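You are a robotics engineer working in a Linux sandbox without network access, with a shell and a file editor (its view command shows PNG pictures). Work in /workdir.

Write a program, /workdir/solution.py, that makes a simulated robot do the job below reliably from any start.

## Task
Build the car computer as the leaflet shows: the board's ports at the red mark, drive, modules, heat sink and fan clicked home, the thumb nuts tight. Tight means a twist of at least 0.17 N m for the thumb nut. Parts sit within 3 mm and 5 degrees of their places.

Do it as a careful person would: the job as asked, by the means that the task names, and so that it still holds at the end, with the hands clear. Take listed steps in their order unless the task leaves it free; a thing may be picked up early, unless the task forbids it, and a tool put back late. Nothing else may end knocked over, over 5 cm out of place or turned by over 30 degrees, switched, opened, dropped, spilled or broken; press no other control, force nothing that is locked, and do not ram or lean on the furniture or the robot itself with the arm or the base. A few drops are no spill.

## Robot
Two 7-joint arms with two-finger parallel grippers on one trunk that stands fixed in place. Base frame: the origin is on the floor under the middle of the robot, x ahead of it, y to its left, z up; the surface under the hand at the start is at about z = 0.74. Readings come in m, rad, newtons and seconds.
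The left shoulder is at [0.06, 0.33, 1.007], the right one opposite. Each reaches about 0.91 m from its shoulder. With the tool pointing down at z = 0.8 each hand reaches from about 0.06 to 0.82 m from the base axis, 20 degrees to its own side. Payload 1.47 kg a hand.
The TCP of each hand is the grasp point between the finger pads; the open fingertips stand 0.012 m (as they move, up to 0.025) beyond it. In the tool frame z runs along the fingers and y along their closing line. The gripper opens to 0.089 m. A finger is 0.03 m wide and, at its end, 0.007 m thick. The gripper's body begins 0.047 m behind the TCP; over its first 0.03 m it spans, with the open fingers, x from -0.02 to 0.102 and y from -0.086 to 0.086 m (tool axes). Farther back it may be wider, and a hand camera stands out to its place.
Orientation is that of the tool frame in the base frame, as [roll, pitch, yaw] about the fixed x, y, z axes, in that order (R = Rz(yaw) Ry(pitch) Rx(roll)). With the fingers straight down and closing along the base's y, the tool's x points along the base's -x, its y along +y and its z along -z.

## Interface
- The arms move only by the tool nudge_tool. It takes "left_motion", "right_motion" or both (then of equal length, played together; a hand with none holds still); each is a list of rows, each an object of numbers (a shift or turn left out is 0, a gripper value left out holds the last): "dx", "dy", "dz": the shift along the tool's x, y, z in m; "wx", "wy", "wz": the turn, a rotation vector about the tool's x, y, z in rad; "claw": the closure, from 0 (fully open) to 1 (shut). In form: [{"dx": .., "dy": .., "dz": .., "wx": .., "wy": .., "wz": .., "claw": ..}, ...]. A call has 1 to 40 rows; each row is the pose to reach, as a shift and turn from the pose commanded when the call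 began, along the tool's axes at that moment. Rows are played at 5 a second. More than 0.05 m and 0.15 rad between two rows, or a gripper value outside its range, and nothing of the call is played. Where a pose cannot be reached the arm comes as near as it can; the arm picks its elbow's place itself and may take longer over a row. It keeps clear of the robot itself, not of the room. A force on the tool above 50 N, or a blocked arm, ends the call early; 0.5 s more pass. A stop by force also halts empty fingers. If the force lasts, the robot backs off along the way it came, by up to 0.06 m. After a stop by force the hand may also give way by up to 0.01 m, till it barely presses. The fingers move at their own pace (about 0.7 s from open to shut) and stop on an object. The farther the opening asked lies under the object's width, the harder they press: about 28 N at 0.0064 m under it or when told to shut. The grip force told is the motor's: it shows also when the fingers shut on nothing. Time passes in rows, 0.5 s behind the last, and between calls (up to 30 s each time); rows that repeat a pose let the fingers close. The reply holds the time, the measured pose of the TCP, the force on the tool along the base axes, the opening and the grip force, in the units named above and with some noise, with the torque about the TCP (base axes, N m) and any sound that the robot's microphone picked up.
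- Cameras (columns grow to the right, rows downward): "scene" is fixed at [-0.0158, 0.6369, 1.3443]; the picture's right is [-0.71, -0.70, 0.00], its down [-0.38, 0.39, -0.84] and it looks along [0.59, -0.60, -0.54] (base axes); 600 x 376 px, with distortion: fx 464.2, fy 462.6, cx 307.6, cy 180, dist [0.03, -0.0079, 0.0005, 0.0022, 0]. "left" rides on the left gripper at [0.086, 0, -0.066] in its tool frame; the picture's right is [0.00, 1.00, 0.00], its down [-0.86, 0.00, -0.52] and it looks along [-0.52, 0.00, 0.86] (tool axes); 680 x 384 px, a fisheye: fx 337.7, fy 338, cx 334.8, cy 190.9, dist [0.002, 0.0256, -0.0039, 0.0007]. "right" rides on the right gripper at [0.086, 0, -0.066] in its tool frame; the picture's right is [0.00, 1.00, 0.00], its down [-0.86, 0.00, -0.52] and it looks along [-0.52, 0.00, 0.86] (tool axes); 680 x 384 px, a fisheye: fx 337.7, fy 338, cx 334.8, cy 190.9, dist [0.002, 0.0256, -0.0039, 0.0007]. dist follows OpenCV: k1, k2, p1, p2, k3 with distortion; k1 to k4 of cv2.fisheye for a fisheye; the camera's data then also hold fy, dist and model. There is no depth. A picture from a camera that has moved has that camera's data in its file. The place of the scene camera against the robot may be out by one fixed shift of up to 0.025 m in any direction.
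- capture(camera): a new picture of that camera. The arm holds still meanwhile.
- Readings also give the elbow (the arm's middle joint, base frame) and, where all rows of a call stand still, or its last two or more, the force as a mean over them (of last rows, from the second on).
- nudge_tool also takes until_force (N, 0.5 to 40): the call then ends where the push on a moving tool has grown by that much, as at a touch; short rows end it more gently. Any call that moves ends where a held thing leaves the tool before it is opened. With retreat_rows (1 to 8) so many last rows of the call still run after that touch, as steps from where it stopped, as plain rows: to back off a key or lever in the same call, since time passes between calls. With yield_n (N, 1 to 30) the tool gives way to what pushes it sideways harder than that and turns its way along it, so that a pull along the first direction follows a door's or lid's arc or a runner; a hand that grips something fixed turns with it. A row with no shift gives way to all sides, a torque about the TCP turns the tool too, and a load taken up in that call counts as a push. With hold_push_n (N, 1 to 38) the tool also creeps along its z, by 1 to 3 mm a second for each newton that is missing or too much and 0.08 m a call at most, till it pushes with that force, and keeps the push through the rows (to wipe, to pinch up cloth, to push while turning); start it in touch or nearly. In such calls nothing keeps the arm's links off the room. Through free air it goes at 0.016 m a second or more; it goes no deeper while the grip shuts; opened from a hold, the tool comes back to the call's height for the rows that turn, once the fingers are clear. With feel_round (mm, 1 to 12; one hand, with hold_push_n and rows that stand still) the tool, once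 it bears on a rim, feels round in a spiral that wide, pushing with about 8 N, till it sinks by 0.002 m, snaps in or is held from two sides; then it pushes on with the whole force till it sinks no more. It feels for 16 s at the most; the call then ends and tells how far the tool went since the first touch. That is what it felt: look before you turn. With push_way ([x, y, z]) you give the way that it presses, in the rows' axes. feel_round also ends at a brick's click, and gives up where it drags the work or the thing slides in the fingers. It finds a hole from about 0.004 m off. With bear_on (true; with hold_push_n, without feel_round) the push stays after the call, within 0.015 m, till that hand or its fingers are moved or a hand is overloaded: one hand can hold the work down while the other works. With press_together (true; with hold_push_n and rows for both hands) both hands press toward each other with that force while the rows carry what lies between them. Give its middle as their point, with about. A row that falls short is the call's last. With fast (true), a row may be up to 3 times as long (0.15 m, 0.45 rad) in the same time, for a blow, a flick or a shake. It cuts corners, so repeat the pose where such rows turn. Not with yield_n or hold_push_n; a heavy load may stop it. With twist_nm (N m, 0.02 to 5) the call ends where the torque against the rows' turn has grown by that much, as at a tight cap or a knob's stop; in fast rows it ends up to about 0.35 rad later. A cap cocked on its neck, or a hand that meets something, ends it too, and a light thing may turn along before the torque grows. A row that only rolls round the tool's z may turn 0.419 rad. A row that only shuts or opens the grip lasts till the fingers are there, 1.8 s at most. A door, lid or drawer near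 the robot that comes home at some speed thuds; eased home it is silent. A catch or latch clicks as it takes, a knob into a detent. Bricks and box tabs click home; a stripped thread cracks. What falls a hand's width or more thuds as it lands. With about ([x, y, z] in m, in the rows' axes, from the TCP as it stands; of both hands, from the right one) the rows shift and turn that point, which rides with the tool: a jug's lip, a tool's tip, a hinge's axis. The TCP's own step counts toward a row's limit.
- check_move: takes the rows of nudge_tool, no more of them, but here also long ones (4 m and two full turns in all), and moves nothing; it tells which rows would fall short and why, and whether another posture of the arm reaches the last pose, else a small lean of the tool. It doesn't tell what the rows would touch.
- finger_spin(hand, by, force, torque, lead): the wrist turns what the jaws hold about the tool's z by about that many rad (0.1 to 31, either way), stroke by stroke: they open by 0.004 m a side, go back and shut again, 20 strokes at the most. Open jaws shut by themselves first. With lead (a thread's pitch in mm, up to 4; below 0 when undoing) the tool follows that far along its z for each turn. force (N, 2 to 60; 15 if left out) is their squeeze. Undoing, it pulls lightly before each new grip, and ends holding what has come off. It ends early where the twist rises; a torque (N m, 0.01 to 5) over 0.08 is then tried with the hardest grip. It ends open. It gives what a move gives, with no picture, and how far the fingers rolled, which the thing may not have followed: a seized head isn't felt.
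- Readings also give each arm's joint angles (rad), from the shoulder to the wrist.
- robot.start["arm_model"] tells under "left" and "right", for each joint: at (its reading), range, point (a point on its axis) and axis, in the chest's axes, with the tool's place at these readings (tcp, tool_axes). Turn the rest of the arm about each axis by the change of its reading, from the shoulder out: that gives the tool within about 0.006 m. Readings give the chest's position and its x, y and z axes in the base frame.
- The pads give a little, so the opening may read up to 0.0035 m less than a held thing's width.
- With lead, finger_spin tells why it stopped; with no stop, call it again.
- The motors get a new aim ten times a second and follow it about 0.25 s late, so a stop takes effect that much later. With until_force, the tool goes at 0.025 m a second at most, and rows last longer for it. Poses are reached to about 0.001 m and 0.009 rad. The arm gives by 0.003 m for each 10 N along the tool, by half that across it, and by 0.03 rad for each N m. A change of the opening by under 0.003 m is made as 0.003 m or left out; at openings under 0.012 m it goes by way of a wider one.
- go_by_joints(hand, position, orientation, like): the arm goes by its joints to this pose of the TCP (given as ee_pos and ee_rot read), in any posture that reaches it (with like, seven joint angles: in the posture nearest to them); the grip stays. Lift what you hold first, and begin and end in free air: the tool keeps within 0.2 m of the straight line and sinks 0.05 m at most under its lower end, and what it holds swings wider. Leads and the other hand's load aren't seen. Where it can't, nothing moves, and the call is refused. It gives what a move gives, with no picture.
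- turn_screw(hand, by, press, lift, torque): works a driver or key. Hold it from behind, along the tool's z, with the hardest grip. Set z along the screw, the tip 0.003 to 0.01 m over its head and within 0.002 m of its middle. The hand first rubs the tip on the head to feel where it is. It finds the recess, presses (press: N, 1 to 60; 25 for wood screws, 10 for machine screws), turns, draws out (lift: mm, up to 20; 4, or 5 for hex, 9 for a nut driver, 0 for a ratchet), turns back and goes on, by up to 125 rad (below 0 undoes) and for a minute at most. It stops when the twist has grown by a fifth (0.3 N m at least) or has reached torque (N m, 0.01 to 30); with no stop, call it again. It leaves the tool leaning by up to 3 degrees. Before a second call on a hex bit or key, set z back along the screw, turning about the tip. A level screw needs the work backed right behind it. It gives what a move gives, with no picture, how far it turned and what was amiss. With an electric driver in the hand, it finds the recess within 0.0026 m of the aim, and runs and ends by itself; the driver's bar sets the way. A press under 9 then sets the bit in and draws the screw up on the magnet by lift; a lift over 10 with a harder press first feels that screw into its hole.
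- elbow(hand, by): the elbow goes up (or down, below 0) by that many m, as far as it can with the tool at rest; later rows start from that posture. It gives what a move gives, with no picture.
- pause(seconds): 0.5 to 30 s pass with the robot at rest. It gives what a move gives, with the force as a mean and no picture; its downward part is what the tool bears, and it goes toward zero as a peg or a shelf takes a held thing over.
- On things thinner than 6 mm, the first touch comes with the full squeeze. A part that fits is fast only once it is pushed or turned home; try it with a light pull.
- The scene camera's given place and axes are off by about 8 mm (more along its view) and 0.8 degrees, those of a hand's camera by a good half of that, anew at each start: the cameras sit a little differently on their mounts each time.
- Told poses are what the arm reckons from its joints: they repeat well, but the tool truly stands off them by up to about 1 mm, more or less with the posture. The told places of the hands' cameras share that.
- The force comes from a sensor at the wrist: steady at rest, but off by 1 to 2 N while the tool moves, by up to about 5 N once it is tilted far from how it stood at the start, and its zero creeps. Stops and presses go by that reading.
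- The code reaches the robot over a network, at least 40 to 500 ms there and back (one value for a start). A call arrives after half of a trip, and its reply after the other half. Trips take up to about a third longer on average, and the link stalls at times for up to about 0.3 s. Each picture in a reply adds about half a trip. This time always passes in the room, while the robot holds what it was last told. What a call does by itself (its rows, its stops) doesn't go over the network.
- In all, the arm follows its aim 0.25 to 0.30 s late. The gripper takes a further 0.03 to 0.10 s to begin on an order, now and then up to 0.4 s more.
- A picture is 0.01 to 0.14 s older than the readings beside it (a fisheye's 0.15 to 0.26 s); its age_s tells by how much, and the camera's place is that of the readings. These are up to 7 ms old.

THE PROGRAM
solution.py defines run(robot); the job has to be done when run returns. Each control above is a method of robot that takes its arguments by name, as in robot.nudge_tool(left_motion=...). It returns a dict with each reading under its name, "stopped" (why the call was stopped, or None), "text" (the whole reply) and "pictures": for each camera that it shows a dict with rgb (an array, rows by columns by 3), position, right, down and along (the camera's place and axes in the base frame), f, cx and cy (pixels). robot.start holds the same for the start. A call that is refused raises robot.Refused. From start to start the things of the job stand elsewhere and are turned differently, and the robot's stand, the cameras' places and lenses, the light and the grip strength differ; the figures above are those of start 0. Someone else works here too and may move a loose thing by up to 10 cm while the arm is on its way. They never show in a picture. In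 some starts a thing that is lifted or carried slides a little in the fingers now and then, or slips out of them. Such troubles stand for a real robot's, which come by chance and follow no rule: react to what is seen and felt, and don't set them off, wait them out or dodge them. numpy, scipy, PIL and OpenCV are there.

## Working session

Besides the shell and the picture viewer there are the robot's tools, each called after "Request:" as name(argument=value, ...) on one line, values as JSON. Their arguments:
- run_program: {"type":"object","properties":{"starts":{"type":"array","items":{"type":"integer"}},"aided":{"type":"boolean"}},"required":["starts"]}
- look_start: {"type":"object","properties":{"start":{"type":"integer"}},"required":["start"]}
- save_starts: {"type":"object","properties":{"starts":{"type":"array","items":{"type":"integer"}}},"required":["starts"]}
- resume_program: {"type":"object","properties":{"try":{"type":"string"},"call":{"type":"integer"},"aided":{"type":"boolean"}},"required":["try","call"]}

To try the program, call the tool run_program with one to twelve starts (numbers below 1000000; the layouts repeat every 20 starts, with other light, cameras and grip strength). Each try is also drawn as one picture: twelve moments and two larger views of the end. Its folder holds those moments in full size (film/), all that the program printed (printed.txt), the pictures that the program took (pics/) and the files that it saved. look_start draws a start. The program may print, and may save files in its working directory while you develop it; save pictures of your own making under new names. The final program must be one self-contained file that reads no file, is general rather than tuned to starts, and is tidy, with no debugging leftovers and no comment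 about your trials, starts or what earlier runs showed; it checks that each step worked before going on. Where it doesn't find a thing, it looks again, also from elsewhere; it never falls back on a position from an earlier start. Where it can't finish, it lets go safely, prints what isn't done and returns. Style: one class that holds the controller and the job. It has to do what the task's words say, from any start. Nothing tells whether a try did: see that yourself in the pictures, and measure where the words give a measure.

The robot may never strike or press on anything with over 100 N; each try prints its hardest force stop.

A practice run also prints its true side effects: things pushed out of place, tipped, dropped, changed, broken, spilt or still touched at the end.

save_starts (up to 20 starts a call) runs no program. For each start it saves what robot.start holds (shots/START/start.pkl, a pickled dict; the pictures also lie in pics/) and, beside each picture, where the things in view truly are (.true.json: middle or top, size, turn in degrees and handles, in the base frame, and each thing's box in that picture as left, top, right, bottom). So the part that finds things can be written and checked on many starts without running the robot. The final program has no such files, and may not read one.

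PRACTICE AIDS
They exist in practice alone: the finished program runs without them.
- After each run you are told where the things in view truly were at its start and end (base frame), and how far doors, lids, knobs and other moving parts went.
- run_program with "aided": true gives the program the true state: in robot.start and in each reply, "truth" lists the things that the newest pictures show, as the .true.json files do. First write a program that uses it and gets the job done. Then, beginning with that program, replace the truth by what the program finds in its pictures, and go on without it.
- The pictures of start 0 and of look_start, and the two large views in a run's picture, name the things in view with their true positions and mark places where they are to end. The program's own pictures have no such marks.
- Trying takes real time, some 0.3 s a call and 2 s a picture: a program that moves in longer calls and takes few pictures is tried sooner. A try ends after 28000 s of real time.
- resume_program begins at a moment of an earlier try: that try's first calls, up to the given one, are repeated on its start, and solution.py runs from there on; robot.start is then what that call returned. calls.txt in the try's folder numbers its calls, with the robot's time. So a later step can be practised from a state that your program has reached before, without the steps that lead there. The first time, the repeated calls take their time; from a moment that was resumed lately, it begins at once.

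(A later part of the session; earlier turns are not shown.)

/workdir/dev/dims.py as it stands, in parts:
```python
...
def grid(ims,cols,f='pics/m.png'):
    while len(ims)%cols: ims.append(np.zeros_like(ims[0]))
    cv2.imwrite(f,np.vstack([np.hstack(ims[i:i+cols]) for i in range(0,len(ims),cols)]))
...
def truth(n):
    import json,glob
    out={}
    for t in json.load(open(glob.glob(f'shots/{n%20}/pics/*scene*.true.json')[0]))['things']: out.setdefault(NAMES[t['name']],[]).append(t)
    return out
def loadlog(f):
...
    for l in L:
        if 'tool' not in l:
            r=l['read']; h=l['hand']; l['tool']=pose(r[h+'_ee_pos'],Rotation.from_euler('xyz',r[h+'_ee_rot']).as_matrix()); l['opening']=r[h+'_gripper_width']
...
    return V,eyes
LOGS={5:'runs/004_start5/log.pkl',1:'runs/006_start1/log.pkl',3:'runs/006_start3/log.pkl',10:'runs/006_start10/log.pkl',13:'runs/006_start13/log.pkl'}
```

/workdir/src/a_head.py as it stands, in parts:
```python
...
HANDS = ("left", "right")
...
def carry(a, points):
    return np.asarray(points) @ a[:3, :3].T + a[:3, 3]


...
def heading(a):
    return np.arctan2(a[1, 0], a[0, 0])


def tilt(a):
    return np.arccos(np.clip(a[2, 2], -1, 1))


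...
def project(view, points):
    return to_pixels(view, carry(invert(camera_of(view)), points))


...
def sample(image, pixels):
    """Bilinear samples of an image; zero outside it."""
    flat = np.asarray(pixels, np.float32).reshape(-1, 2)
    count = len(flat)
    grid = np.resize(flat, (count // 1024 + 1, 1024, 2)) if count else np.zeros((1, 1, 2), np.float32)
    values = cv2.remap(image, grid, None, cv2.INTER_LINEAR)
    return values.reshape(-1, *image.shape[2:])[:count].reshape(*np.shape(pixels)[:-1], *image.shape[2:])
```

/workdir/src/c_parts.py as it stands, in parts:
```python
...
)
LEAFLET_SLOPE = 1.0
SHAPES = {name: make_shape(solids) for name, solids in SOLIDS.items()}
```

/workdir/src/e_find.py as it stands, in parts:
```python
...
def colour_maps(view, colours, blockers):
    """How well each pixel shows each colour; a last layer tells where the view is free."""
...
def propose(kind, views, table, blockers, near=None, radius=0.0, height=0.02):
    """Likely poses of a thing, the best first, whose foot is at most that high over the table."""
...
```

```bash
cd /workdir && cat dev/dims.py dev/exp_base.py dev/exp1.py dev/exp3.py dev/mk.sh dev/collect.py
```

```text
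import sys,pickle,time
exec(''.join(open(f'src/{f}.py').read() for f in ('a_head','b_shapes','c_parts','c2_hand','d_sight','e_find')))
np.set_printoptions(precision=2,suppress=True,linewidth=170)
NOM=pose([0.0864,0,-0.0664],[-0.426,-0.426,1.5284])
def mkview(pic,tool,eye,opening=0.089):
    v=make_view(pic,tool,eye,opening); v.rgb=pic['rgb']; return v
def load5():
    L=pickle.load(open('runs/004_start5/log.pkl','rb')); C=pickle.load(open('dev/corr5.pkl','rb')); V=[]
    for l,c in zip(L,C):
        p=l['pic']; u,_,v=np.linalg.svd(np.c_[p['right'],p['down'],p['along']]); cam=pose(p['position'],u@v)@pose(c[:3],c[3:])
        r=l['read']; h=l['hand']; tool=pose(r[h+'_ee_pos'],Rotation.from_euler('xyz',r[h+'_ee_rot']).as_matrix())
        w=mkview(p,tool,SimpleNamespace(mount=invert(tool)@cam),r[h+'_gripper_width']); w.tag=l['tag']; w.hand=h; V.append(w)
    return V
def fmask(v):
    w=v.opening*500; t=tip_length(v.opening)*1e3
    return make_shape(both_ways(box(None,-18,18,w-2,w+16,t-50,t+2)+box(None,-18,18,w-8,w+50,t-90,t-36)))
def measure(shape,T,v,R,extra=(),mask=True):
    e=visible_edges(shape,T,v,([(fmask(v),v.tool)] if mask else [])+list(extra)); e.off,e.w=match_edges(shape,e,v,R); e.uv=e.pixels; return e
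def fitdims(solids,T,Vs,freeze=(),iters=10,flat=True,extra=(),sd0=0.001,ties=(),fixz=False,vs=1,Rs=(6,5,4,4,3,3,3,2,2,2,2,2,2,2)):
    solids=[(c,r,l.copy(),h.copy()) for c,r,l,h in solids]; s0=np.array([np.r_[l,h] for _,_,l,h in solids])
    for it in range(iters):
        sh=make_shape(solids,1.5); R=Rs[it]; A=[];b=[];ws=[]; n=len(solids); M=[]
        for vi,v in enumerate(Vs):
            m=measure(sh,T,v,R,extra); M.append(m); G=m.slope; J=np.zeros((len(G),6+6*n+6*len(Vs))); J[:,:3]=G; J[:,3:6]=np.cross(m.points,G); J[:,6+6*n+6*vi:12+6*n+6*vi]=J[:,:6]
            own=m.owner; lo,hi=sh.low[own],sh.high[own]; f=(m.points-lo)/np.maximum(hi-lo,1e-6)
            for k in range(3):
                J[np.arange(len(own)),6+6*own+k]=G[:,k]*(1-f[:,k]); J[np.arange(len(own)),9+6*own+k]=G[:,k]*f[:,k]
            A.append(J);b.append(m.off);ws.append(m.w)
        A=np.vstack(A);b=np.concatenate(b);w0=np.concatenate(ws); x=np.zeros(A.shape[1]); cur=np.array([np.r_[l,h] for _,_,l,h in solids])
        sd=np.full((n,6),sd0 if it>=2 else 1e-6)
        for i,k in freeze: sd[i,k]=1e-7
        pri=np.r_[1e-2,1e-2,1e-7 if fixz else 1e-2,[1e-6 if flat else 1]*2,1,sd.ravel(),np.tile([1e-4*vs]*3+[3e-4]*3,len(Vs))]; mu=np.r_[np.zeros(6),(s0-cur).ravel(),np.zeros(6*len(Vs))]
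        for _ in range(4):
            w=w0/(1+((A@x-b)/(R*0.25))**2); H=A.T@(A*w[:,None])+np.diag(1/pri**2); 
            for i,(c,r,l,h) in enumerate(solids):
                cs=[]
                if r: e=np.zeros(len(x)); e[6+6*i+np.array([0,3,1,4])]=[-1,1,1,-1]; cs.append(e)
                if h[2]-l[2]<1e-4: e=np.zeros(len(x)); e[6+6*i+np.array([2,5])]=[-1,1]; cs.append(e)
                for e in cs: H+=np.outer(e,e)*1e14
            for (i,k),(j,l),s in ties:
                e=np.zeros(len(x)); e[6+6*i+k]=1; e[6+6*j+l]=-s; H+=np.outer(e,e)*1e14
            x=np.linalg.solve(H,A.T@(w*b)+mu/pri**2)
        T=T@pose(x[:3],x[3:6]); cur=cur+x[6:6+6*n].reshape(n,6); solids=[(c,r,q[:3],q[3:]) for (c,r,_,_),q in zip(solids,cur)]
    print('pose',T[:3,3]*1e3,np.degrees(heading(T)).round(2),'tilt',np.degrees(tilt(T)).round(2),'rms',np.sqrt(np.average((A@x-b)**2,weights=w)).round(2))
    se=np.sqrt(np.diag(np.linalg.inv(H)))[6:6+6*n].reshape(n,6)
    for (c,r,l,h),e in zip(solids,se):
        v=np.c_[l,h].ravel()*1e3; e=np.c_[e[:3],e[3:]].ravel()
        print('  ',c,'rod' if r else 'box',' '.join(f'{a:.1f}'+('?' if q>4e-4 else '') for a,q in zip(v,e)))
    return T,solids,M
def overlay(v,m,size=(600,420),zmax=7):
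    c=(m.uv.min(0)+m.uv.max(0))/2; z=min(min(np.array(size)/(np.ptp(m.uv,axis=0)+16)),zmax); A=np.array([[-z,0,size[0]/2+z*c[0]],[0,-z,size[1]/2+z*c[1]]])
    im=cv2.warpAffine((255*(np.clip(v.image[...,::-1],0,255)/255.)**0.7).astype(np.uint8),A,size,flags=cv2.INTER_CUBIC)
    for p,o,w in zip(m.uv,m.off,m.w):
        q=A@np.r_[p,1]; cv2.circle(im,(int(q[0]*16),int(q[1]*16)),12,(255,255,0) if abs(o)<0.8 and w>0.2 else (255,0,255),-1,cv2.LINE_AA,4)
    return im
def grid(ims,cols,f='pics/m.png'):
    while len(ims)%cols: ims.append(np.zeros_like(ims[0]))
    cv2.imwrite(f,np.vstack([np.hstack(ims[i:i+cols]) for i in range(0,len(ims),cols)]))
def crop(v,P,r,size=(400,300)):
    c=project(v,np.array(P)); d=np.linalg.norm(camera_of(v)[:3,3]-P); z=size[0]/(2*r/d*338)
    A=np.array([[-z,0,size[0]/2+z*c[0]],[0,-z,size[1]/2+z*c[1]]])
    return cv2.warpAffine((255*(np.clip(v.image[...,::-1],0,255)/255.)**0.7).astype(np.uint8),A,size,flags=cv2.INTER_CUBIC)
def P0(x,y,z,yaw): return shift(x,y,z)@spin(z=np.radians(yaw))
def symties(i): return [((i,0),(i,3),-1),((i,1),(i,4),-1)]
NAMES={'computer chassis':'chassis','main board':'board','clear cover':'cover','red spacer':'spacer','disk drive':'drive','heat sink':'sink','cooling fan':'fan','memory module':'memory','power module':'power','thumb nut':'nut'}
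def truth(n):
    import json,glob
    out={}
    for t in json.load(open(glob.glob(f'shots/{n%20}/pics/*scene*.true.json')[0]))['things']: out.setdefault(NAMES[t['name']],[]).append(t)
    return out
def loadlog(f):
    L=pickle.load(open(f,'rb')); eyes={h:SimpleNamespace(mount=MOUNT.copy(),wood=[]) for h in HANDS}; V=[]
    for l in L:
        if 'tool' not in l:
            r=l['read']; h=l['hand']; l['tool']=pose(r[h+'_ee_pos'],Rotation.from_euler('xyz',r[h+'_ee_rot']).as_matrix()); l['opening']=r[h+'_gripper_width']
        v=mkview(l['pic'],l['tool'],eyes[l['hand']],l['opening']); v.tag=l['tag']; v.hand=l['hand']; v.truth=l.get('truth'); learn_wood(v); V.append(v)
    return V,eyes
LOGS={5:'runs/004_start5/log.pkl',1:'runs/006_start1/log.pkl',3:'runs/006_start3/log.pkl',10:'runs/006_start10/log.pkl',13:'runs/006_start13/log.pkl'}

import pickle, time
np.set_printoptions(precision=2,suppress=True,linewidth=170)
NAMES={'computer chassis':'chassis','main board':'board','clear cover':'cover','red spacer':'spacer','disk drive':'drive','heat sink':'sink','cooling fan':'fan','memory module':'memory','power module':'power','thumb nut':'nut'}
def deg(a): return np.degrees(a)
def tw(a): t=twist(a); return np.r_[t[:3]*1e3,deg(t[3:])]
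class X:
    def __init__(s,robot):
        s.robot=robot; s.state=robot.start; s.log=[]; s.truth={}
        s.arms={h:make_arm(ARM[h],np.array(s.state['chest position'])) for h in HANDS}
        s.eyes={h:SimpleNamespace(mount=MOUNT.copy()) for h in HANDS}; s.note(robot.start)
    def note(s,r):
        T={}
        for t in r.get('truth') or []:
            if t['name'] in NAMES: T.setdefault(NAMES[t['name']],[]).append(t)
        s.truth.update(T)
    def tp(s,k,i=0):
        t=s.truth[k][i]; return shift(t['centre'][0],t['centre'][1],t['foot_top_z'][0])@spin(z=np.radians(t['yaw']))
    def call(s,name,say=None,**k):
        s.state=r=getattr(s.robot,name)(**k)
        if say or r['stopped']:
            h=k.get('hand') or ('left' if 'left_motion' in k else 'right')
            txt=' | '.join(l for l in r['text'].split('\n') if not l.startswith(('left_','right_','clock','chest')) and 'joints allow' not in l).replace('; the commanded pose now lies on the row'+chr(39)+'s line, as far along as the tool got','').replace('the force on the tool changed by as much as was asked','TOUCH')
            print(f"  [{r['clock']:.0f}] {say}: p",np.array(r[h+'_ee_pos'])*1e3,'F',np.array(r[h+'_force']),'M',np.array(r[h+'_moment']),'w %.1f g %.0f'%(r[h+'_gripper_width']*1e3,r[h+'_gripper_force']),txt[:400])
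        return r
    def tool(s,h): return pose(s.state[h+'_ee_pos'],Rotation.from_euler('xyz',s.state[h+'_ee_rot']).as_matrix())
    def width(s,h): return s.state[h+'_gripper_width']
    def rows(s,h,rows,say=None,**k): return s.call('nudge_tool',say,**{h+'_motion':rows},**k)
    def move(s,h,T,step=0.03,say=None,opening=None,**k):
        d=twist(invert(s.tool(h))@T); n=int(min(40,max(1,np.ceil(max(np.linalg.norm(d[:3])/step,np.linalg.norm(d[3:])/0.12)))))
        rows=[dict(zip(('dx','dy','dz','wx','wy','wz'),map(float,d*(i+1)/n))) for i in range(n)]
        if opening is not None: rows[0]['claw']=float(np.clip(1-opening/FULL_OPENING,0,1))
        return s.rows(h,rows,say,**k)
    def settle(s,h,T,tol=0.0003):
        for i in range(5):
            e=twist(invert(s.tool(h))@T)
            if np.abs(e[:2]).max()<tol and np.abs(e[3:]).max()<0.004: break
            s.move(h,T)
        return i
    def jaws(s,h,w,say=None): return s.rows(h,[{'claw':float(np.clip(1-w/FULL_OPENING,0,1))}],say)
    def go(s,h,T):
        q=posture(s.arms[h],T)
        if q is None: return False
        try: s.call('go_by_joints',hand=h,position=T[:3,3].tolist(),orientation=Rotation.from_matrix(T[:3,:3]).as_euler('xyz').tolist(),like=q.tolist())
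        except s.robot.Refused as e: print('refused',str(e)[:200]); return False
        return True
    def shot(s,h,tag=''):
        s.rows(h,[{}]); r=s.robot.capture(camera=h); s.note(r)
        s.log.append(dict(hand=h,tag=tag,pic=r['pictures'][h],tool=s.tool(h),opening=s.width(h),truth=r.get('truth'),mount=s.eyes[h].mount))
        return make_view(r['pictures'][h],s.tool(h),s.eyes[h],s.width(h))
    def look(s,h,P,dist,yaw,lean,tag,zmin=0.885):
        for dy in (0,0.4,-0.4):
          for dl in (0,0.25,-0.25):
            R=fingers_down(yaw+dy,lean+dl); d=dist
            while True:
                T=shift(*(np.array(P)-R[:3,:3]@(np.array([0.086,0,-0.066])+d*np.array([-0.5186,0,0.855]))))@R
                if T[2,3]>=zmin: break
                d+=0.005
            if s.go(h,T): return s.shot(h,tag)
    def calibrate(s,h):
        sg=1 if h=='left' else -1; C=s.tp('chassis'); c=C[:3,3]+[0,0,0.025]
        V=[s.look(h,c,0.2,y*sg,pt,'chassis') for y,pt in ((0.5,0.2),(1.8,-0.1),(3.3,-0.25),(4.7,0.15))]; V=[v for v in V if v]
        r=fit(SHAPES['chassis'],C,V,[0.01,0.01,0.01,0.002,0.002,0.05],(20,14,10,6,4,3,2,2),calibrate=True)
        print('calib',h,tw(invert(C)@r.pose),round(r.match,2),(s.eyes[h].mount-MOUNT)[:3,3]*1e3); return r.pose
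    def up(s,h,z=0.9):
        T=s.tool(h); T[2,3]=max(z,T[2,3]); s.move(h,T,0.04)
    def pick(s,h,kind,P,grasps,width,extra=0.012):
        G=min(grasps,key=lambda G:s.cost(h,P@G)); T=P@G
        s.jaws(h,FULL_OPENING); s.go(h,shift(z=max(0.9-T[2,3],0.1))@T); V=[s.shot(h,kind+' far')]
        s.move(h,shift(z=0.05)@T); V.append(s.shot(h,kind+' near'))
        sp=[0.003,0.003,0.001,0.003,0.003,0.03 if kind not in('spacer','nut') else 1e-5]
        r=fit(SHAPES[kind],P,V,sp); print(kind,'seen',tw(invert(P)@r.pose),round(r.match,2),r.doubt*1e3); P=r.pose; T=P@G
        s.move(h,shift(z=0.03)@T,opening=width+extra); s.settle(h,shift(z=0.03)@T)
        s.move(h,T,0.01,until_force=6); s.settle(h,T); s.jaws(h,0,'grip'); H=invert(s.tool(h))@P
        s.move(h,shift(z=0.02)@s.tool(h),0.01,say='lift'); s.up(h)
        return H,G
    def cost(s,h,T):
        q=posture(s.arms[h],T)
        return 99 if q is None else abs(q[6])
    def inhand(s,h,kind,H,v):
        r=fit(SHAPES[kind],v.tool@H,[v],[0.001,0.001,0.0005,0.03,0.03,0.02 if kind not in('spacer','nut') else 1e-5]); H2=invert(v.tool)@r.pose
        print(kind,'in hand',tw(invert(H)@H2),round(r.match,2),r.count,r.doubt*1e3); return H2
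    def base(s,kind,B,v,blockers):
        r=fit(SHAPES[kind],B,[v],[0.001,0.001,0.0005,0.001,0.001,0.01],blockers=blockers); print(kind,'base',tw(invert(B)@r.pose),round(r.match,2),r.count); return r.pose
    def save(s): pickle.dump(s.log,open('log.pkl','wb'))
def G_(x,y,tip,w,yaw): return shift(x*MM,y*MM,tip*MM+tip_length(w*MM))@fingers_down(yaw)
def two(x,y,tip,w,yaw=0): return [G_(x,y,tip,w,yaw+k*np.pi) for k in (0,1)]
def run(robot):
    s=X(robot)
    try: main(s)
    finally: s.save()
def insert(s,h,kind,H,B,bkind,seat,above,width,force=25,others=()):
    goal=lambda z: B@seat@shift(z=z*MM)@invert(H)
    T=goal(above+5); s.go(h,shift(z=max(0.9-T[2,3],0.02))@T); v=s.shot(h,kind+' over')
    H=s.inhand(h,kind,H,v); B=s.base(bkind,B,v,[(SHAPES[kind],v.tool@H),*others])
    s.move(h,goal(above+5)); s.settle(h,goal(above+5)); v=s.shot(h,kind+' above')
    H=s.inhand(h,kind,H,v); B=s.base(bkind,B,v,[(SHAPES[kind],v.tool@H),*others])
    s.move(h,goal(above+2)); print('settle',s.settle(h,goal(above+2)))
    rep=lambda t: print('   ',t,'part vs seat',tw(invert(B@seat)@s.tool(h)@H))
    rep('start')
    s.move(h,goal(-2),0.002,until_force=5,say='down'); rep('touch')
    z=tw(invert(B@seat)@s.tool(h)@H)[2]
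    if z>above-1.5:
        s.rows(h,[{}]*3,'feel',hold_push_n=8,feel_round=3); rep('felt')
        s.move(h,shift(z=-(tw(invert(B@seat)@s.tool(h)@H)[2]+2)*MM)@s.tool(h),0.002,until_force=5,say='down'); rep('touch')
    if force:
        for i in range(8):
            r=s.move(h,shift(z=-0.0015)@s.tool(h),say='push'); rep('push')
            if r[h+'_force'][2]>force: break
        s.move(h,shift(z=0.0003*r[h+'_force'][2])@s.tool(h),say='ease'); rep('eased')
    v=s.shot(h,kind+' in'); H=s.inhand(h,kind,H,v)
    if force:
        s.move(h,shift(z=0.001)@s.tool(h),say='pull'); rep('pull')
    s.jaws(h,width+0.008,'open'); s.up(h,0.88); s.jaws(h,0.089); v=s.shot(h,kind+' done')
    r=fit(SHAPES[kind],B@seat,[v],[0.002,0.002,0.002,0.02,0.02,0.02],blockers=[(SHAPES[bkind],B),*others]); print(kind,'placed',tw(invert(B@seat)@r.pose),round(r.match,2),s.truth[kind])
    return r.pose
def main(s):
    s.go('right',shift(0.40,-0.30,1.0)@fingers_down(-0.5)); h='left'
    C=s.calibrate(h)
    def job(kind,grasps,width,B,bkind,seat,above,force=25,others=(),extra=0.012):
        P=s.tp(kind); grasps=sorted(grasps,key=lambda G:max(s.cost(h,P@G),s.cost(h,B@seat@G)))[:1]
        H,G=s.pick(h,kind,P,grasps,width,extra); return insert(s,h,kind,H,B,bkind,seat,above,width,force,others)
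    job('drive',two(0,0,1,54),0.054,C,'chassis',shift(z=0.010),6)
    B=job('board',two(0,46,7.5,18),0.018,C,'chassis',shift(z=0.029),59,0,extra=0.008)
    o=[(SHAPES['chassis'],C)]
    job('power',two(0,0,9,10),0.010,B,'board',shift(-0.005,-0.044,0.002),7,others=o)
    job('memory',two(0,0,10,4,np.pi/2),0.004,B,'board',shift(0.036,0,0.002),7,others=o)
    S=job('sink',two(0,0,6,46,np.pi/2),0.046,B,'board',shift(-0.018,0.003,0.003),4,others=o)
    job('fan',two(0,0,3.5,40,np.pi/2),0.040,S,'sink',shift(0,0,0.015),3,others=o)
    s.up(h,0.95); s.go(h,shift(0.40,0.38,1.0)@fingers_down(0.8))
def run(robot):
    s=X(robot)
    try: main(s)
    finally: s.save()
def thread(s,h,kind,H,C,seat,above,others):
    goal=lambda z: C@seat@shift(z=z*MM)@invert(H)
    T=goal(above+8); s.go(h,shift(z=max(0.9-T[2,3],0.02))@T)
    s.move(h,goal(above+5)); s.settle(h,goal(above+5)); v=s.shot(h,kind+' above')
    H=s.inhand(h,kind,H,v); C=s.base('chassis',C,v,[(SHAPES[kind],v.tool@H)][:kind!='cover']+others)
    s.move(h,goal(above+2)); s.settle(h,goal(above+2))
    rep=lambda t: print('   ',t,tw(invert(C@seat)@s.tool(h)@H)); rep('start')
    s.move(h,goal(above-8),0.002,until_force=4,say='enter'); rep('touch')
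    return H,C,goal,rep
def main(s):
    h='right'; r=s.robot.capture(camera='scene'); s.note(r); s.shot(h)
    sg=-1; C=s.tp('chassis'); c=C[:3,3]+[0,0,0.025]
    V=[s.look(h,c,0.2,y*sg,pt,'chassis') for y,pt in ((0.5,0.2),(1.8,-0.1),(3.3,-0.25),(4.7,0.15))]; V=[v for v in V if v]
    r=fit(SHAPES['board'],C@shift(z=0.029),V,[0.01,0.01,0.01,0.002,0.002,0.05],(20,14,10,6,4,3,2,2),calibrate=True); B=r.pose
    r=fit(SHAPES['chassis'],B@shift(z=-0.029),V,[0.01,0.01,0.01,0.002,0.002,0.05],blockers=[(SHAPES['board'],B)],calibrate=True); C=r.pose
    print('calib',tw(invert(C)@B),r.match,(s.eyes[h].mount-MOUNT)[:3,3]*1e3)
    o=[(SHAPES['board'],B)]
    SP=[(.516,-.076),(.568,-.155),(.53,-.201),(.554,-.238)]; NU=[(.445,-.068,.748),(.472,-.149,.748),(.387,-.225,.74),(.409,-.307,.74)]
    for (x,y),(px,py) in zip(SP,POSTS):
        H,G=s.pick(h,'spacer',shift(x,y,0.748)@spin(z=-2.2),[G_(0,0,22,14,0)],0.014)
        yaw=np.arctan2(py,px); seat=min([shift(px*MM,py*MM,0.031)@spin(z=yaw+k*np.pi) for k in (0,1)],key=lambda t:s.cost(h,C@t@G))
        H,C,goal,rep=thread(s,h,'spacer',H,C,seat,57,o)
        s.move(h,goal(-2),0.004,until_force=8,yield_n=2,say='down'); rep('down')
        s.jaws(h,0.021,'open'); s.up(h); s.shot(h,'done')
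    P=shift(.662,-.154,.757)@spin(z=np.radians(85))
    G=min(two(0,0,6,10),key=lambda G:max(s.cost(h,P@G),s.cost(h,C@G)))
    H,G=s.pick(h,'cover',P,[G],0.010)
    H,C,goal,rep=thread(s,h,'cover',H,C,shift(z=0.073),15,o)
    s.move(h,goal(-2),0.002,until_force=8,yield_n=2,say='down'); rep('down')
    s.jaws(h,0.021,'open'); s.up(h); s.shot(h,'done')
    for p,(px,py) in list(zip(NU,POSTS))[:2]:
        H,G=s.pick(h,'nut',shift(*p)@spin(z=-2.2),[G_(0,0,4,25,0)],0.025)
        seat=shift(px*MM,py*MM,0.076)@spin(z=-2.2-heading(C))
        H,C,goal,rep=thread(s,h,'nut',H,C,seat,12,o)
        s.rows(h,[{}]*4,'hold',hold_push_n=3,yield_n=1); rep('held')
        for i in range(5):
            r=s.call('finger_spin','spin',hand=h,by=(6.28 if i==0 else 31),lead=1.0,torque=0.22); rep('spun'); s.shot(h,'spun'); print(s.truth.get('nut'))
            if r['stopped']: break
        s.up(h)
#!/bin/bash
# usage: mk.sh files...  -> solution.py
cd /workdir; cat src/a_head.py src/b_shapes.py src/c_parts.py src/c2_hand.py src/d_sight.py "$@" > solution.py; python3 -m py_compile solution.py

import pickle, time
def run(robot):
    last = robot.start; log = []
    arms = {h: make_arm(last['arm_model'][h], np.array(last['chest position'])) for h in HANDS}
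    def tool(h): return pose(last[h+'_ee_pos'], Rotation.from_euler('xyz', last[h+'_ee_rot']).as_matrix())
    def go(h, T):
        nonlocal last
        q = posture(arms[h], T)
        if q is None: return False
        try:
            last = robot.go_by_joints(hand=h, position=T[:3,3].tolist(), orientation=Rotation.from_matrix(T[:3,:3]).as_euler('xyz').tolist(), like=q.tolist())
        except robot.Refused as e:
            print('refused', h, str(e)[:100]); return False
        if last['stopped']: print(last['stopped'])
        return True
    def shot(h, tag, claw=None):
        nonlocal last
        last = robot.nudge_tool(**{h+'_motion': [{} if claw is None else {'claw': claw}]})
        r = robot.capture(camera=h)
        log.append(dict(hand=h, tag=tag, pic=r['pictures'][h], tool=tool(h), opening=last[h+'_gripper_width'], truth=r.get('truth')))
    def look(h, P, dist, yaw, lean, tag, zmin=0.87, claw=None):
        for dy in (0, 0.4, -0.4):
          for dl in (0, 0.25, -0.25):
            R = fingers_down(yaw+dy, lean+dl); d = dist
            while True:
                T = shift(*(np.array(P) - R[:3,:3] @ (np.array([0.086,0,-0.066]) + d*np.array([-0.5186,0,0.855])))) @ R
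                if T[2,3] >= zmin: break
                d += 0.005
            if go(h, T): return shot(h, tag, claw)
        print('skip', tag)
    TT = {}
    for t in last['truth']: TT.setdefault(t['name'], []).append(np.array(t['centre']))
    go('right', shift(0.45,-0.28,1.0) @ fingers_down(-0.3))
    x0 = TT['memory module'][0][0] - 0.07
    c = TT['computer chassis'][0]*[1,1,0] + [0,0,0.765]
    for h, s, y0 in (('left', 1, 0.33), ('right', -1, -0.2)):
        look(h, [x0, y0, 0.75], 0.33, 0.3*s, -0.25, 'survey', claw=1.0)
        look(h, [x0, y0+0.03*s, 0.75], 0.33, s*4.7, -0.25, 'survey')
        look(h, [x0-0.04, y0, 0.75], 0.33, s*3.14, -0.25, 'survey')
        for k, (y, pt) in enumerate(((4.7, 0.15), (3.14, -0.25), (1.57, -0.1), (0.0, 0.2))):
            look(h, c, 0.2, y*s, pt, 'chassis', 0.885, claw=(0.0,0.25,0.5,0.75)[k])
        if h == 'left':
            for n, ys in (('main board', (0.5, 4.7)), ('power module', (3.9, 2.3)), ('heat sink', (3.0, 0.8))):
                for y in ys: look(h, TT[n][0], 0.16, y, 0.0, n, claw=0.2)
            go(h, shift(0.40,0.38,1.0) @ fingers_down(0.8))
        else:
            for P, ys in ((TT['clear cover'][0], (0.3, 1.9)), (np.mean(TT['thumb nut'],0), (2.5, 0.6))):
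                for y in ys: look(h, P, 0.17, -y, 0.0, 'close', claw=0.5)
    pickle.dump(log, open('log.pkl', 'wb'))
```

View /workdir/start0/pics/000_scene.png

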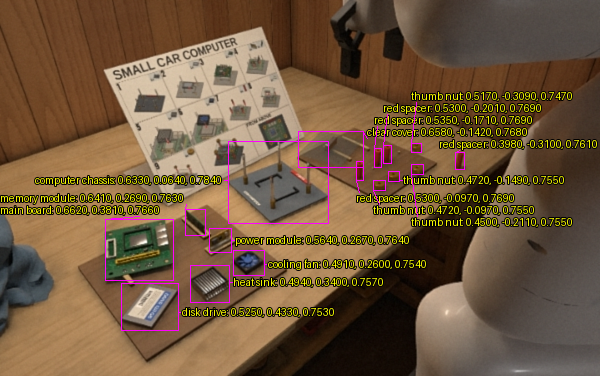

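```bash
cd /workdir && sed -i 's/^LEAFLET_SLOPE = 1.0$/LEAFLET_SLOPE = 1.05/' src/c_parts.py && cat > dev/t1.py <<'EOF'
exec(open('dev/dims.py').read())
M=pickle.load(open('dev/mounts.pkl','rb'))
n=int(sys.argv[1]); V,eyes=loadlog(LOGS[n]); TT=truth(n)
for h in HANDS: eyes[h].mount=M[(n,h)]
S={h:[v for v in V if v.hand==h and v.tag=='survey'] for h in HANDS}
print([ (v.hand[0],v.tag) for v in V])
for kind,h in [('board','left'),('drive','left'),('fan','left'),('sink','left'),('power','left'),('memory','left'),('cover','right'),('spacer','right'),('nut','right'),('left_mat','left'),('right_mat','right')]:
    t=time.time(); P=propose(kind,S[h],0.74,[],height=0.02 if 'mat' not in kind else 0); dt=time.time()-t
    print(kind,'%.1fs'%dt,[(t['centre'],t['yaw']) for t in TT.get(kind,[])])
    for p,s in P[:7]:
        c=carry(p,SHAPES[kind].middle); print('    %.2f'%s,c*1e3,'yaw %.0f tilt %.0f'%(np.degrees(heading(p)),np.degrees(tilt(p))))
EOF
python3 dev/t1.py 1
```

```text
[('l', 'survey'), ('l', 'survey'), ('l', 'survey'), ('l', 'chassis'), ('l', 'chassis'), ('l', 'chassis'), ('l', 'chassis'), ('l', 'main board'), ('l', 'main board'), ('l', 'power module'), ('l', 'power module'), ('l', 'heat sink'), ('l', 'heat sink'), ('r', 'survey'), ('r', 'survey'), ('r', 'survey'), ('r', 'chassis'), ('r', 'chassis'), ('r', 'chassis'), ('r', 'chassis'), ('r', 'close'), ('r', 'close'), ('r', 'close'), ('r', 'close')]
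board 1.1s [([0.696, 0.349, 0.766], 112.0)]
    0.47 [705.52 346.51 758.06] yaw 106 tilt 5
    0.39 [699.17 338.96 760.65] yaw -64 tilt 9
    0.23 [757.41 353.24 755.3 ] yaw 100 tilt 3
    0.22 [649.63 321.95 759.68] yaw -52 tilt 5
    0.21 [746.06 266.15 756.97] yaw 36 tilt 6
    0.18 [688.72 285.11 762.18] yaw 18 tilt 10
    0.18 [664.32 385.2  768.14] yaw 154 tilt 4
drive 0.6s [([0.513, 0.398, 0.753], -98.0)]
    0.80 [513.45 399.77 760.07] yaw -95 tilt 13
    0.53 [480.45 235.97 751.56] yaw -120 tilt 11
    0.47 [1004.3   -67.41  763.93] yaw -19 tilt 7
    0.47 [1032.51  -86.66  747.68] yaw -22 tilt 6
    0.46 [979.26 -54.94 771.28] yaw -33 tilt 11
    0.45 [510.23 371.88 765.04] yaw -92 tilt 22
    0.45 [539.54 399.63 748.78] yaw 83 tilt 10
fan 0.5s [([0.49, 0.222, 0.754], -98.0)]
    0.85 [487.71 220.69 759.46] yaw -98 tilt 3
    0.80 [485.13 211.54 744.59] yaw -37 tilt 2
    0.73 [489.53 226.65 775.87] yaw -159 tilt 83
    0.83 [484.36 222.89 757.87] yaw -141 tilt 8
    0.77 [488.18 211.95 744.3 ] yaw 8 tilt 2
    0.65 [501.55 230.52 763.43] yaw 27 tilt 13
    0.62 [488.69 241.71 766.94] yaw 17 tilt 62
sink 0.5s [([0.515, 0.283, 0.757], 57.0)]
    0.77 [345.43 525.76 772.31] yaw -169 tilt 113
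    0.76 [212.33 443.59 764.54] yaw 86 tilt 75
    0.74 [227.75 445.93 780.86] yaw 36 tilt 95
    0.73 [327.32 653.   759.5 ] yaw -88 tilt 12
    0.73 [327.1  584.37 758.04] yaw 3 tilt 9
    0.73 [346.96 555.81 776.44] yaw -123 tilt 66
    0.72 [320.32 260.57 754.37] yaw 178 tilt 9
power 0.6s [([0.563, 0.222, 0.764], -98.0)]
    0.46 [ 452.03 -114.01  752.77] yaw -117 tilt 96
    0.43 [457.93 -95.3  764.5 ] yaw 80 tilt 96
    0.40 [ 443.37 -127.53  743.82] yaw -166 tilt 94
    0.39 [460.17 -78.01 766.09] yaw -62 tilt 6
    0.36 [512.23  80.54 761.17] yaw -58 tilt 11
    0.34 [ 440.69 -100.76  758.12] yaw -68 tilt 84
    0.34 [445.42 -85.11 770.27] yaw -72 tilt 101
memory 0.5s [([0.64, 0.217, 0.763], -98.0)]
    0.50 [714.05 310.74 766.51] yaw -70 tilt 10
    0.48 [736.76 310.59 757.78] yaw -79 tilt 7
    0.48 [683.36 299.17 767.42] yaw -70 tilt 10
    0.47 [749.23 325.25 745.49] yaw -56 tilt 103
    0.47 [639.18 217.39 765.19] yaw -105 tilt 12
    0.47 [731.54 326.06 773.07] yaw 128 tilt 2
    0.43 [675.92 276.86 754.5 ] yaw -43 tilt 13
cover 0.5s [([0.635, -0.225, 0.768], -90.0)]
    0.86 [ 640.23 -223.3   763.  ] yaw -83 tilt 9
    0.81 [ 638.84 -224.6   757.06] yaw 98 tilt 5
    0.65 [ 616.82 -175.37  753.36] yaw -135 tilt 1
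    0.61 [ 618.12 -275.73  765.55] yaw -24 tilt 11
    0.80 [ 653.06 -230.6   756.37] yaw 21 tilt 6
    0.56 [ 584.99 -220.86  760.42] yaw -90 tilt 11
    0.53 [ 679.13 -278.07  757.04] yaw 52 tilt 6
spacer 0.4s [([0.527, -0.118, 0.769], 170.0), ([0.537, -0.207, 0.769], 77.0), ([0.53, -0.251, 0.769], -90.0), ([0.411, -0.261, 0.746], -89.0)]
    0.86 [ 529.55 -253.01  781.22] yaw 47 tilt 11
    0.85 [ 407.63 -261.07  747.08] yaw -91 tilt 87
    0.84 [ 537.51 -206.64  777.06] yaw 133 tilt 6
    0.83 [ 525.08 -253.12  766.98] yaw -20 tilt 16
    0.80 [ 529.11 -115.41  777.98] yaw -147 tilt 11
    0.79 [ 534.58 -201.07  764.58] yaw -107 tilt 16
    0.76 [ 408.05 -262.16  762.24] yaw -81 tilt 3
nut 0.4s [([0.452, -0.107, 0.751], 133.0), ([0.483, -0.212, 0.755], 88.0), ([0.393, -0.303, 0.747], 156.0), ([0.531, -0.327, 0.755], -3.0)]
    0.91 [ 389.9  -305.09  749.6 ] yaw -138 tilt 15
    0.89 [ 531.02 -329.35  759.7 ] yaw -146 tilt 109
    0.87 [ 481.3  -212.8   755.62] yaw -168 tilt 35
    0.86 [ 395.29 -301.58  762.56] yaw -107 tilt 7
    0.86 [ 451.01 -104.22  753.57] yaw 120 tilt 11
    0.85 [ 530.48 -322.91  769.68] yaw -168 tilt 91
    0.85 [ 530.16 -333.18  748.69] yaw -49 tilt 21
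left_mat 0.6s []
    0.60 [486.87 302.54 748.5 ] yaw -79 tilt 0
    0.56 [637.93 376.67 748.5 ] yaw 144 tilt 0
    0.54 [364.3  234.02 748.5 ] yaw 2 tilt 0
    0.51 [594.6  267.26 748.5 ] yaw 35 tilt 0
    0.49 [ 580.11 -219.58  748.5 ] yaw 130 tilt 0
    0.48 [543.54 438.94 748.5 ] yaw 119 tilt 0
    0.47 [481.26 189.55 748.5 ] yaw -91 tilt 0
right_mat 0.6s []
    0.57 [ 440.14 -212.84  748.5 ] yaw -23 tilt 0
    0.50 [385.38 311.32 748.5 ] yaw 139 tilt 0
    0.50 [ 563.29 -223.16  748.5 ] yaw -68 tilt 0
    0.46 [ 346.15 -272.14  748.5 ] yaw -163 tilt 0
    0.46 [ 666.39 -230.37  748.5 ] yaw -179 tilt 0
    0.46 [ 350.37 -162.01  748.5 ] yaw 157 tilt 0
    0.43 [ 617.41 -320.5   748.5 ] yaw 124 tilt 0
```

```bash
cd /workdir && cat > dev/t2.py <<'EOF'
exec(open('dev/dims.py').read())
n=int(sys.argv[1]); V,eyes=loadlog(LOGS[n])
grid([np.ascontiguousarray(v.rgb[::-1,::-1,::-1]) for v in V if v.tag=='survey'],2)
EOF
python3 dev/t2.py 1
```

```text
(no output)
```

View /workdir/pics/m.png

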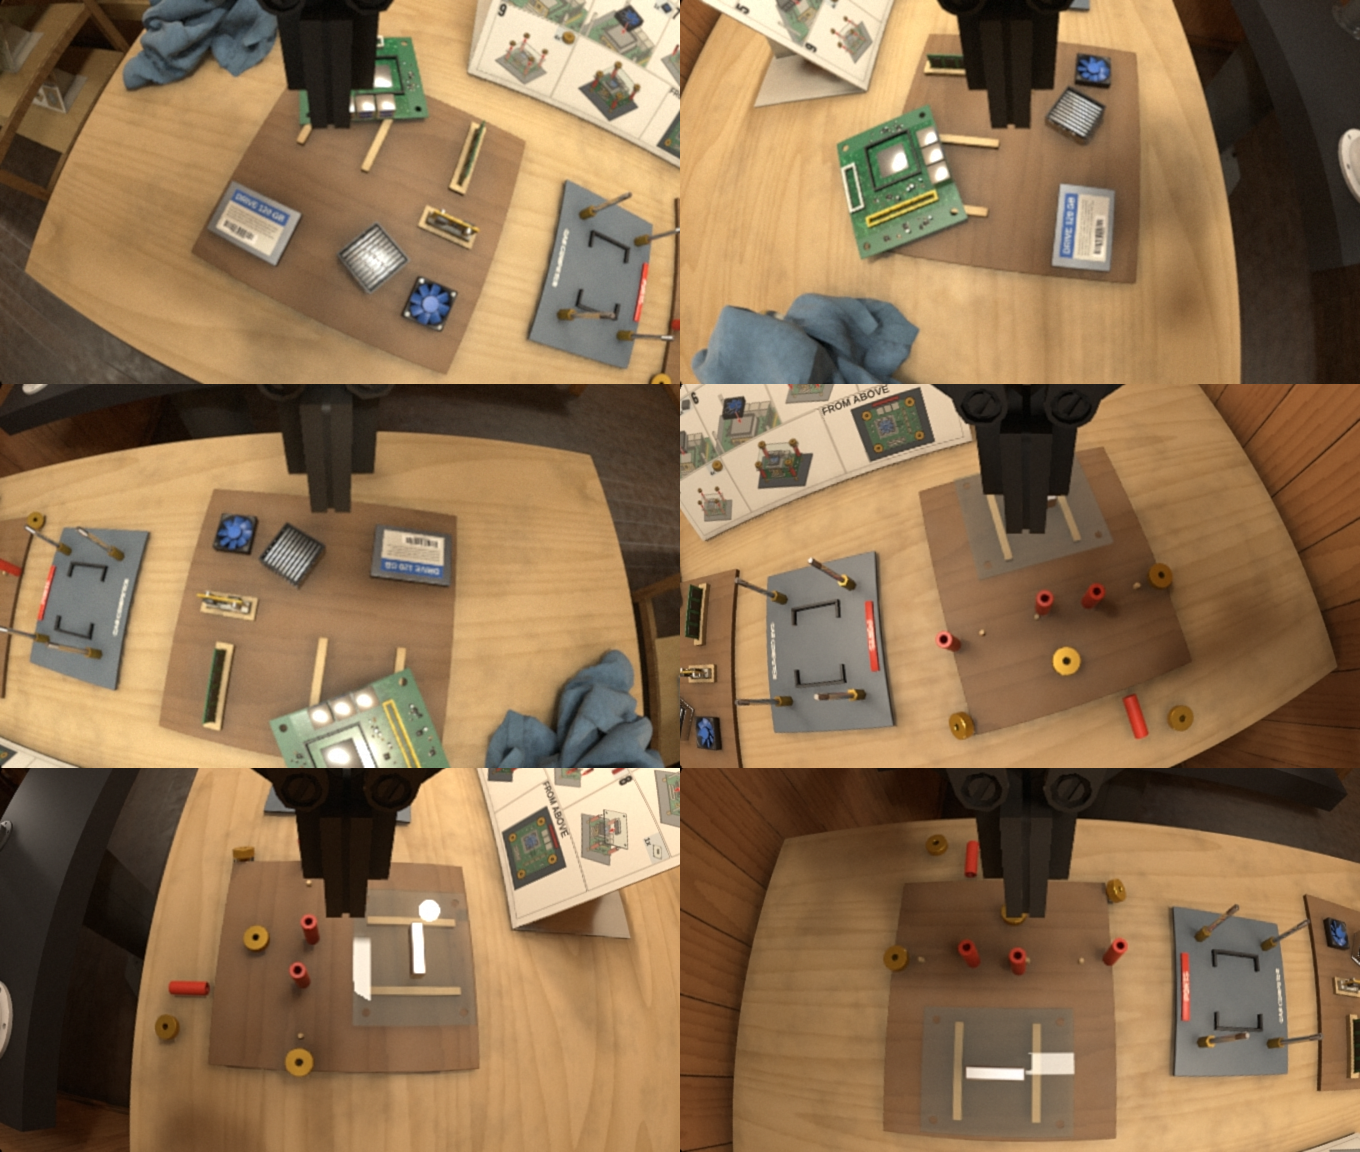

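```bash
cd /workdir && cat > dev/t3.py <<'EOF'
exec(open('dev/dims.py').read())
M=pickle.load(open('dev/mounts.pkl','rb'))
ims=[]
COL=dict(brown=(60,80,140),pale=(150,210,230),red=(0,0,255),green=(0,200,0),yellow=(0,255,255),blue=(255,0,0),grey=(160,120,100),black=(40,40,40),glass=(255,255,0))
for n in LOGS:
    V,eyes=loadlog(LOGS[n])
    for h in HANDS: eyes[h].mount=M[(n,h)]
    S=[v for v in V if v.tag=='survey'] or V[:3]+V[-3:]
    gx,gy=np.meshgrid(np.arange(0.95,0.2,-0.003),np.arange(0.7,-0.62,-0.003),indexing='ij'); P=np.dstack([gx,gy,0*gx+0.748])
    acc=0; rgb=0
    for v in S:
        m=colour_maps(v,list(COL),[]); uv=project(v,P); s=np.dstack([sample(np.ascontiguousarray(m[...,k]),uv) for k in range(m.shape[2])]); acc=acc+s; rgb=rgb+sample(v.image,uv)*s[...,-1:]
    sh=acc[...,:-1]/(acc[...,-1:]+1e-3); rgb=rgb/(acc[...,-1:]+1e-3)
    ims+= [rgb[...,::-1].astype(np.uint8), np.dstack([sh[...,0]*255]*3).astype(np.uint8), (np.array(list(COL.values()))[1:][sh[...,1:].argmax(2)]*sh[...,1:].max(2)[...,None]).astype(np.uint8)]
grid(ims,3)
EOF
python3 dev/t3.py; python3 - <<'EOF'
import os; os.chdir('/workdir')
exec(open('dev/dims.py').read())
for n in range(20):
    T=truth(n); c=T['chassis'][0]; m=T['memory'][0]
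    print(n,'ch',c['centre'],c['yaw'],c['foot_top_z'],'mem',m['centre'],m['yaw'])
EOF
```

```text
0 ch [0.633, 0.064, 0.784] 172.0 [0.74, 0.828] mem [0.641, 0.269, 0.763] -92.0
1 ch [0.562, 0.027, 0.784] 175.0 [0.74, 0.828] mem [0.64, 0.217, 0.763] -98.0
2 ch [0.451, 0.075, 0.784] 99.0 [0.74, 0.828] mem [0.563, 0.266, 0.763] -87.0
3 ch [0.65, 0.045, 0.784] 9.0 [0.74, 0.828] mem [0.71, 0.278, 0.763] -84.0
4 ch [0.586, 0.026, 0.784] -89.0 [0.74, 0.828] mem [0.695, 0.21, 0.763] -90.0
5 ch [0.532, 0.073, 0.784] 78.0 [0.74, 0.828] mem [0.64, 0.265, 0.763] -94.0
6 ch [0.697, 0.066, 0.784] 112.0 [0.74, 0.828] mem [0.752, 0.278, 0.763] -89.0
7 ch [0.498, 0.073, 0.784] -8.0 [0.74, 0.828] mem [0.609, 0.259, 0.763] -90.0
8 ch [0.642, 0.078, 0.784] -96.0 [0.74, 0.828] mem [0.644, 0.264, 0.763] -87.0
9 ch [0.634, -0.033, 0.784] -84.0 [0.74, 0.828] mem [0.702, 0.161, 0.763] -93.0
10 ch [0.482, 0.092, 0.784] -169.0 [0.74, 0.828] mem [0.6, 0.275, 0.763] -90.0
11 ch [0.535, 0.065, 0.784] 110.0 [0.74, 0.828] mem [0.545, 0.26, 0.763] -90.0
12 ch [0.43, 0.026, 0.784] -9.0 [0.74, 0.828] mem [0.545, 0.21, 0.763] -90.0
13 ch [0.505, 0.039, 0.784] -168.0 [0.74, 0.828] mem [0.589, 0.214, 0.763] -91.0
14 ch [0.652, 0.019, 0.784] -95.0 [0.74, 0.828] mem [0.695, 0.21, 0.763] -90.0
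15 ch [0.475, -0.039, 0.784] -161.0 [0.74, 0.828] mem [0.591, 0.171, 0.763] -89.0
16 ch [0.679, 0.066, 0.784] -170.0 [0.74, 0.828] mem [0.762, 0.263, 0.763] -89.0
17 ch [0.589, 0.075, 0.784] 177.0 [0.74, 0.828] mem [0.695, 0.265, 0.763] -95.0
18 ch [0.6, 0.082, 0.784] -83.0 [0.74, 0.828] mem [0.593, 0.27, 0.763] -89.0
19 ch [0.492, 0.052, 0.784] -92.0 [0.74, 0.828] mem [0.545, 0.26, 0.763] -90.0
```

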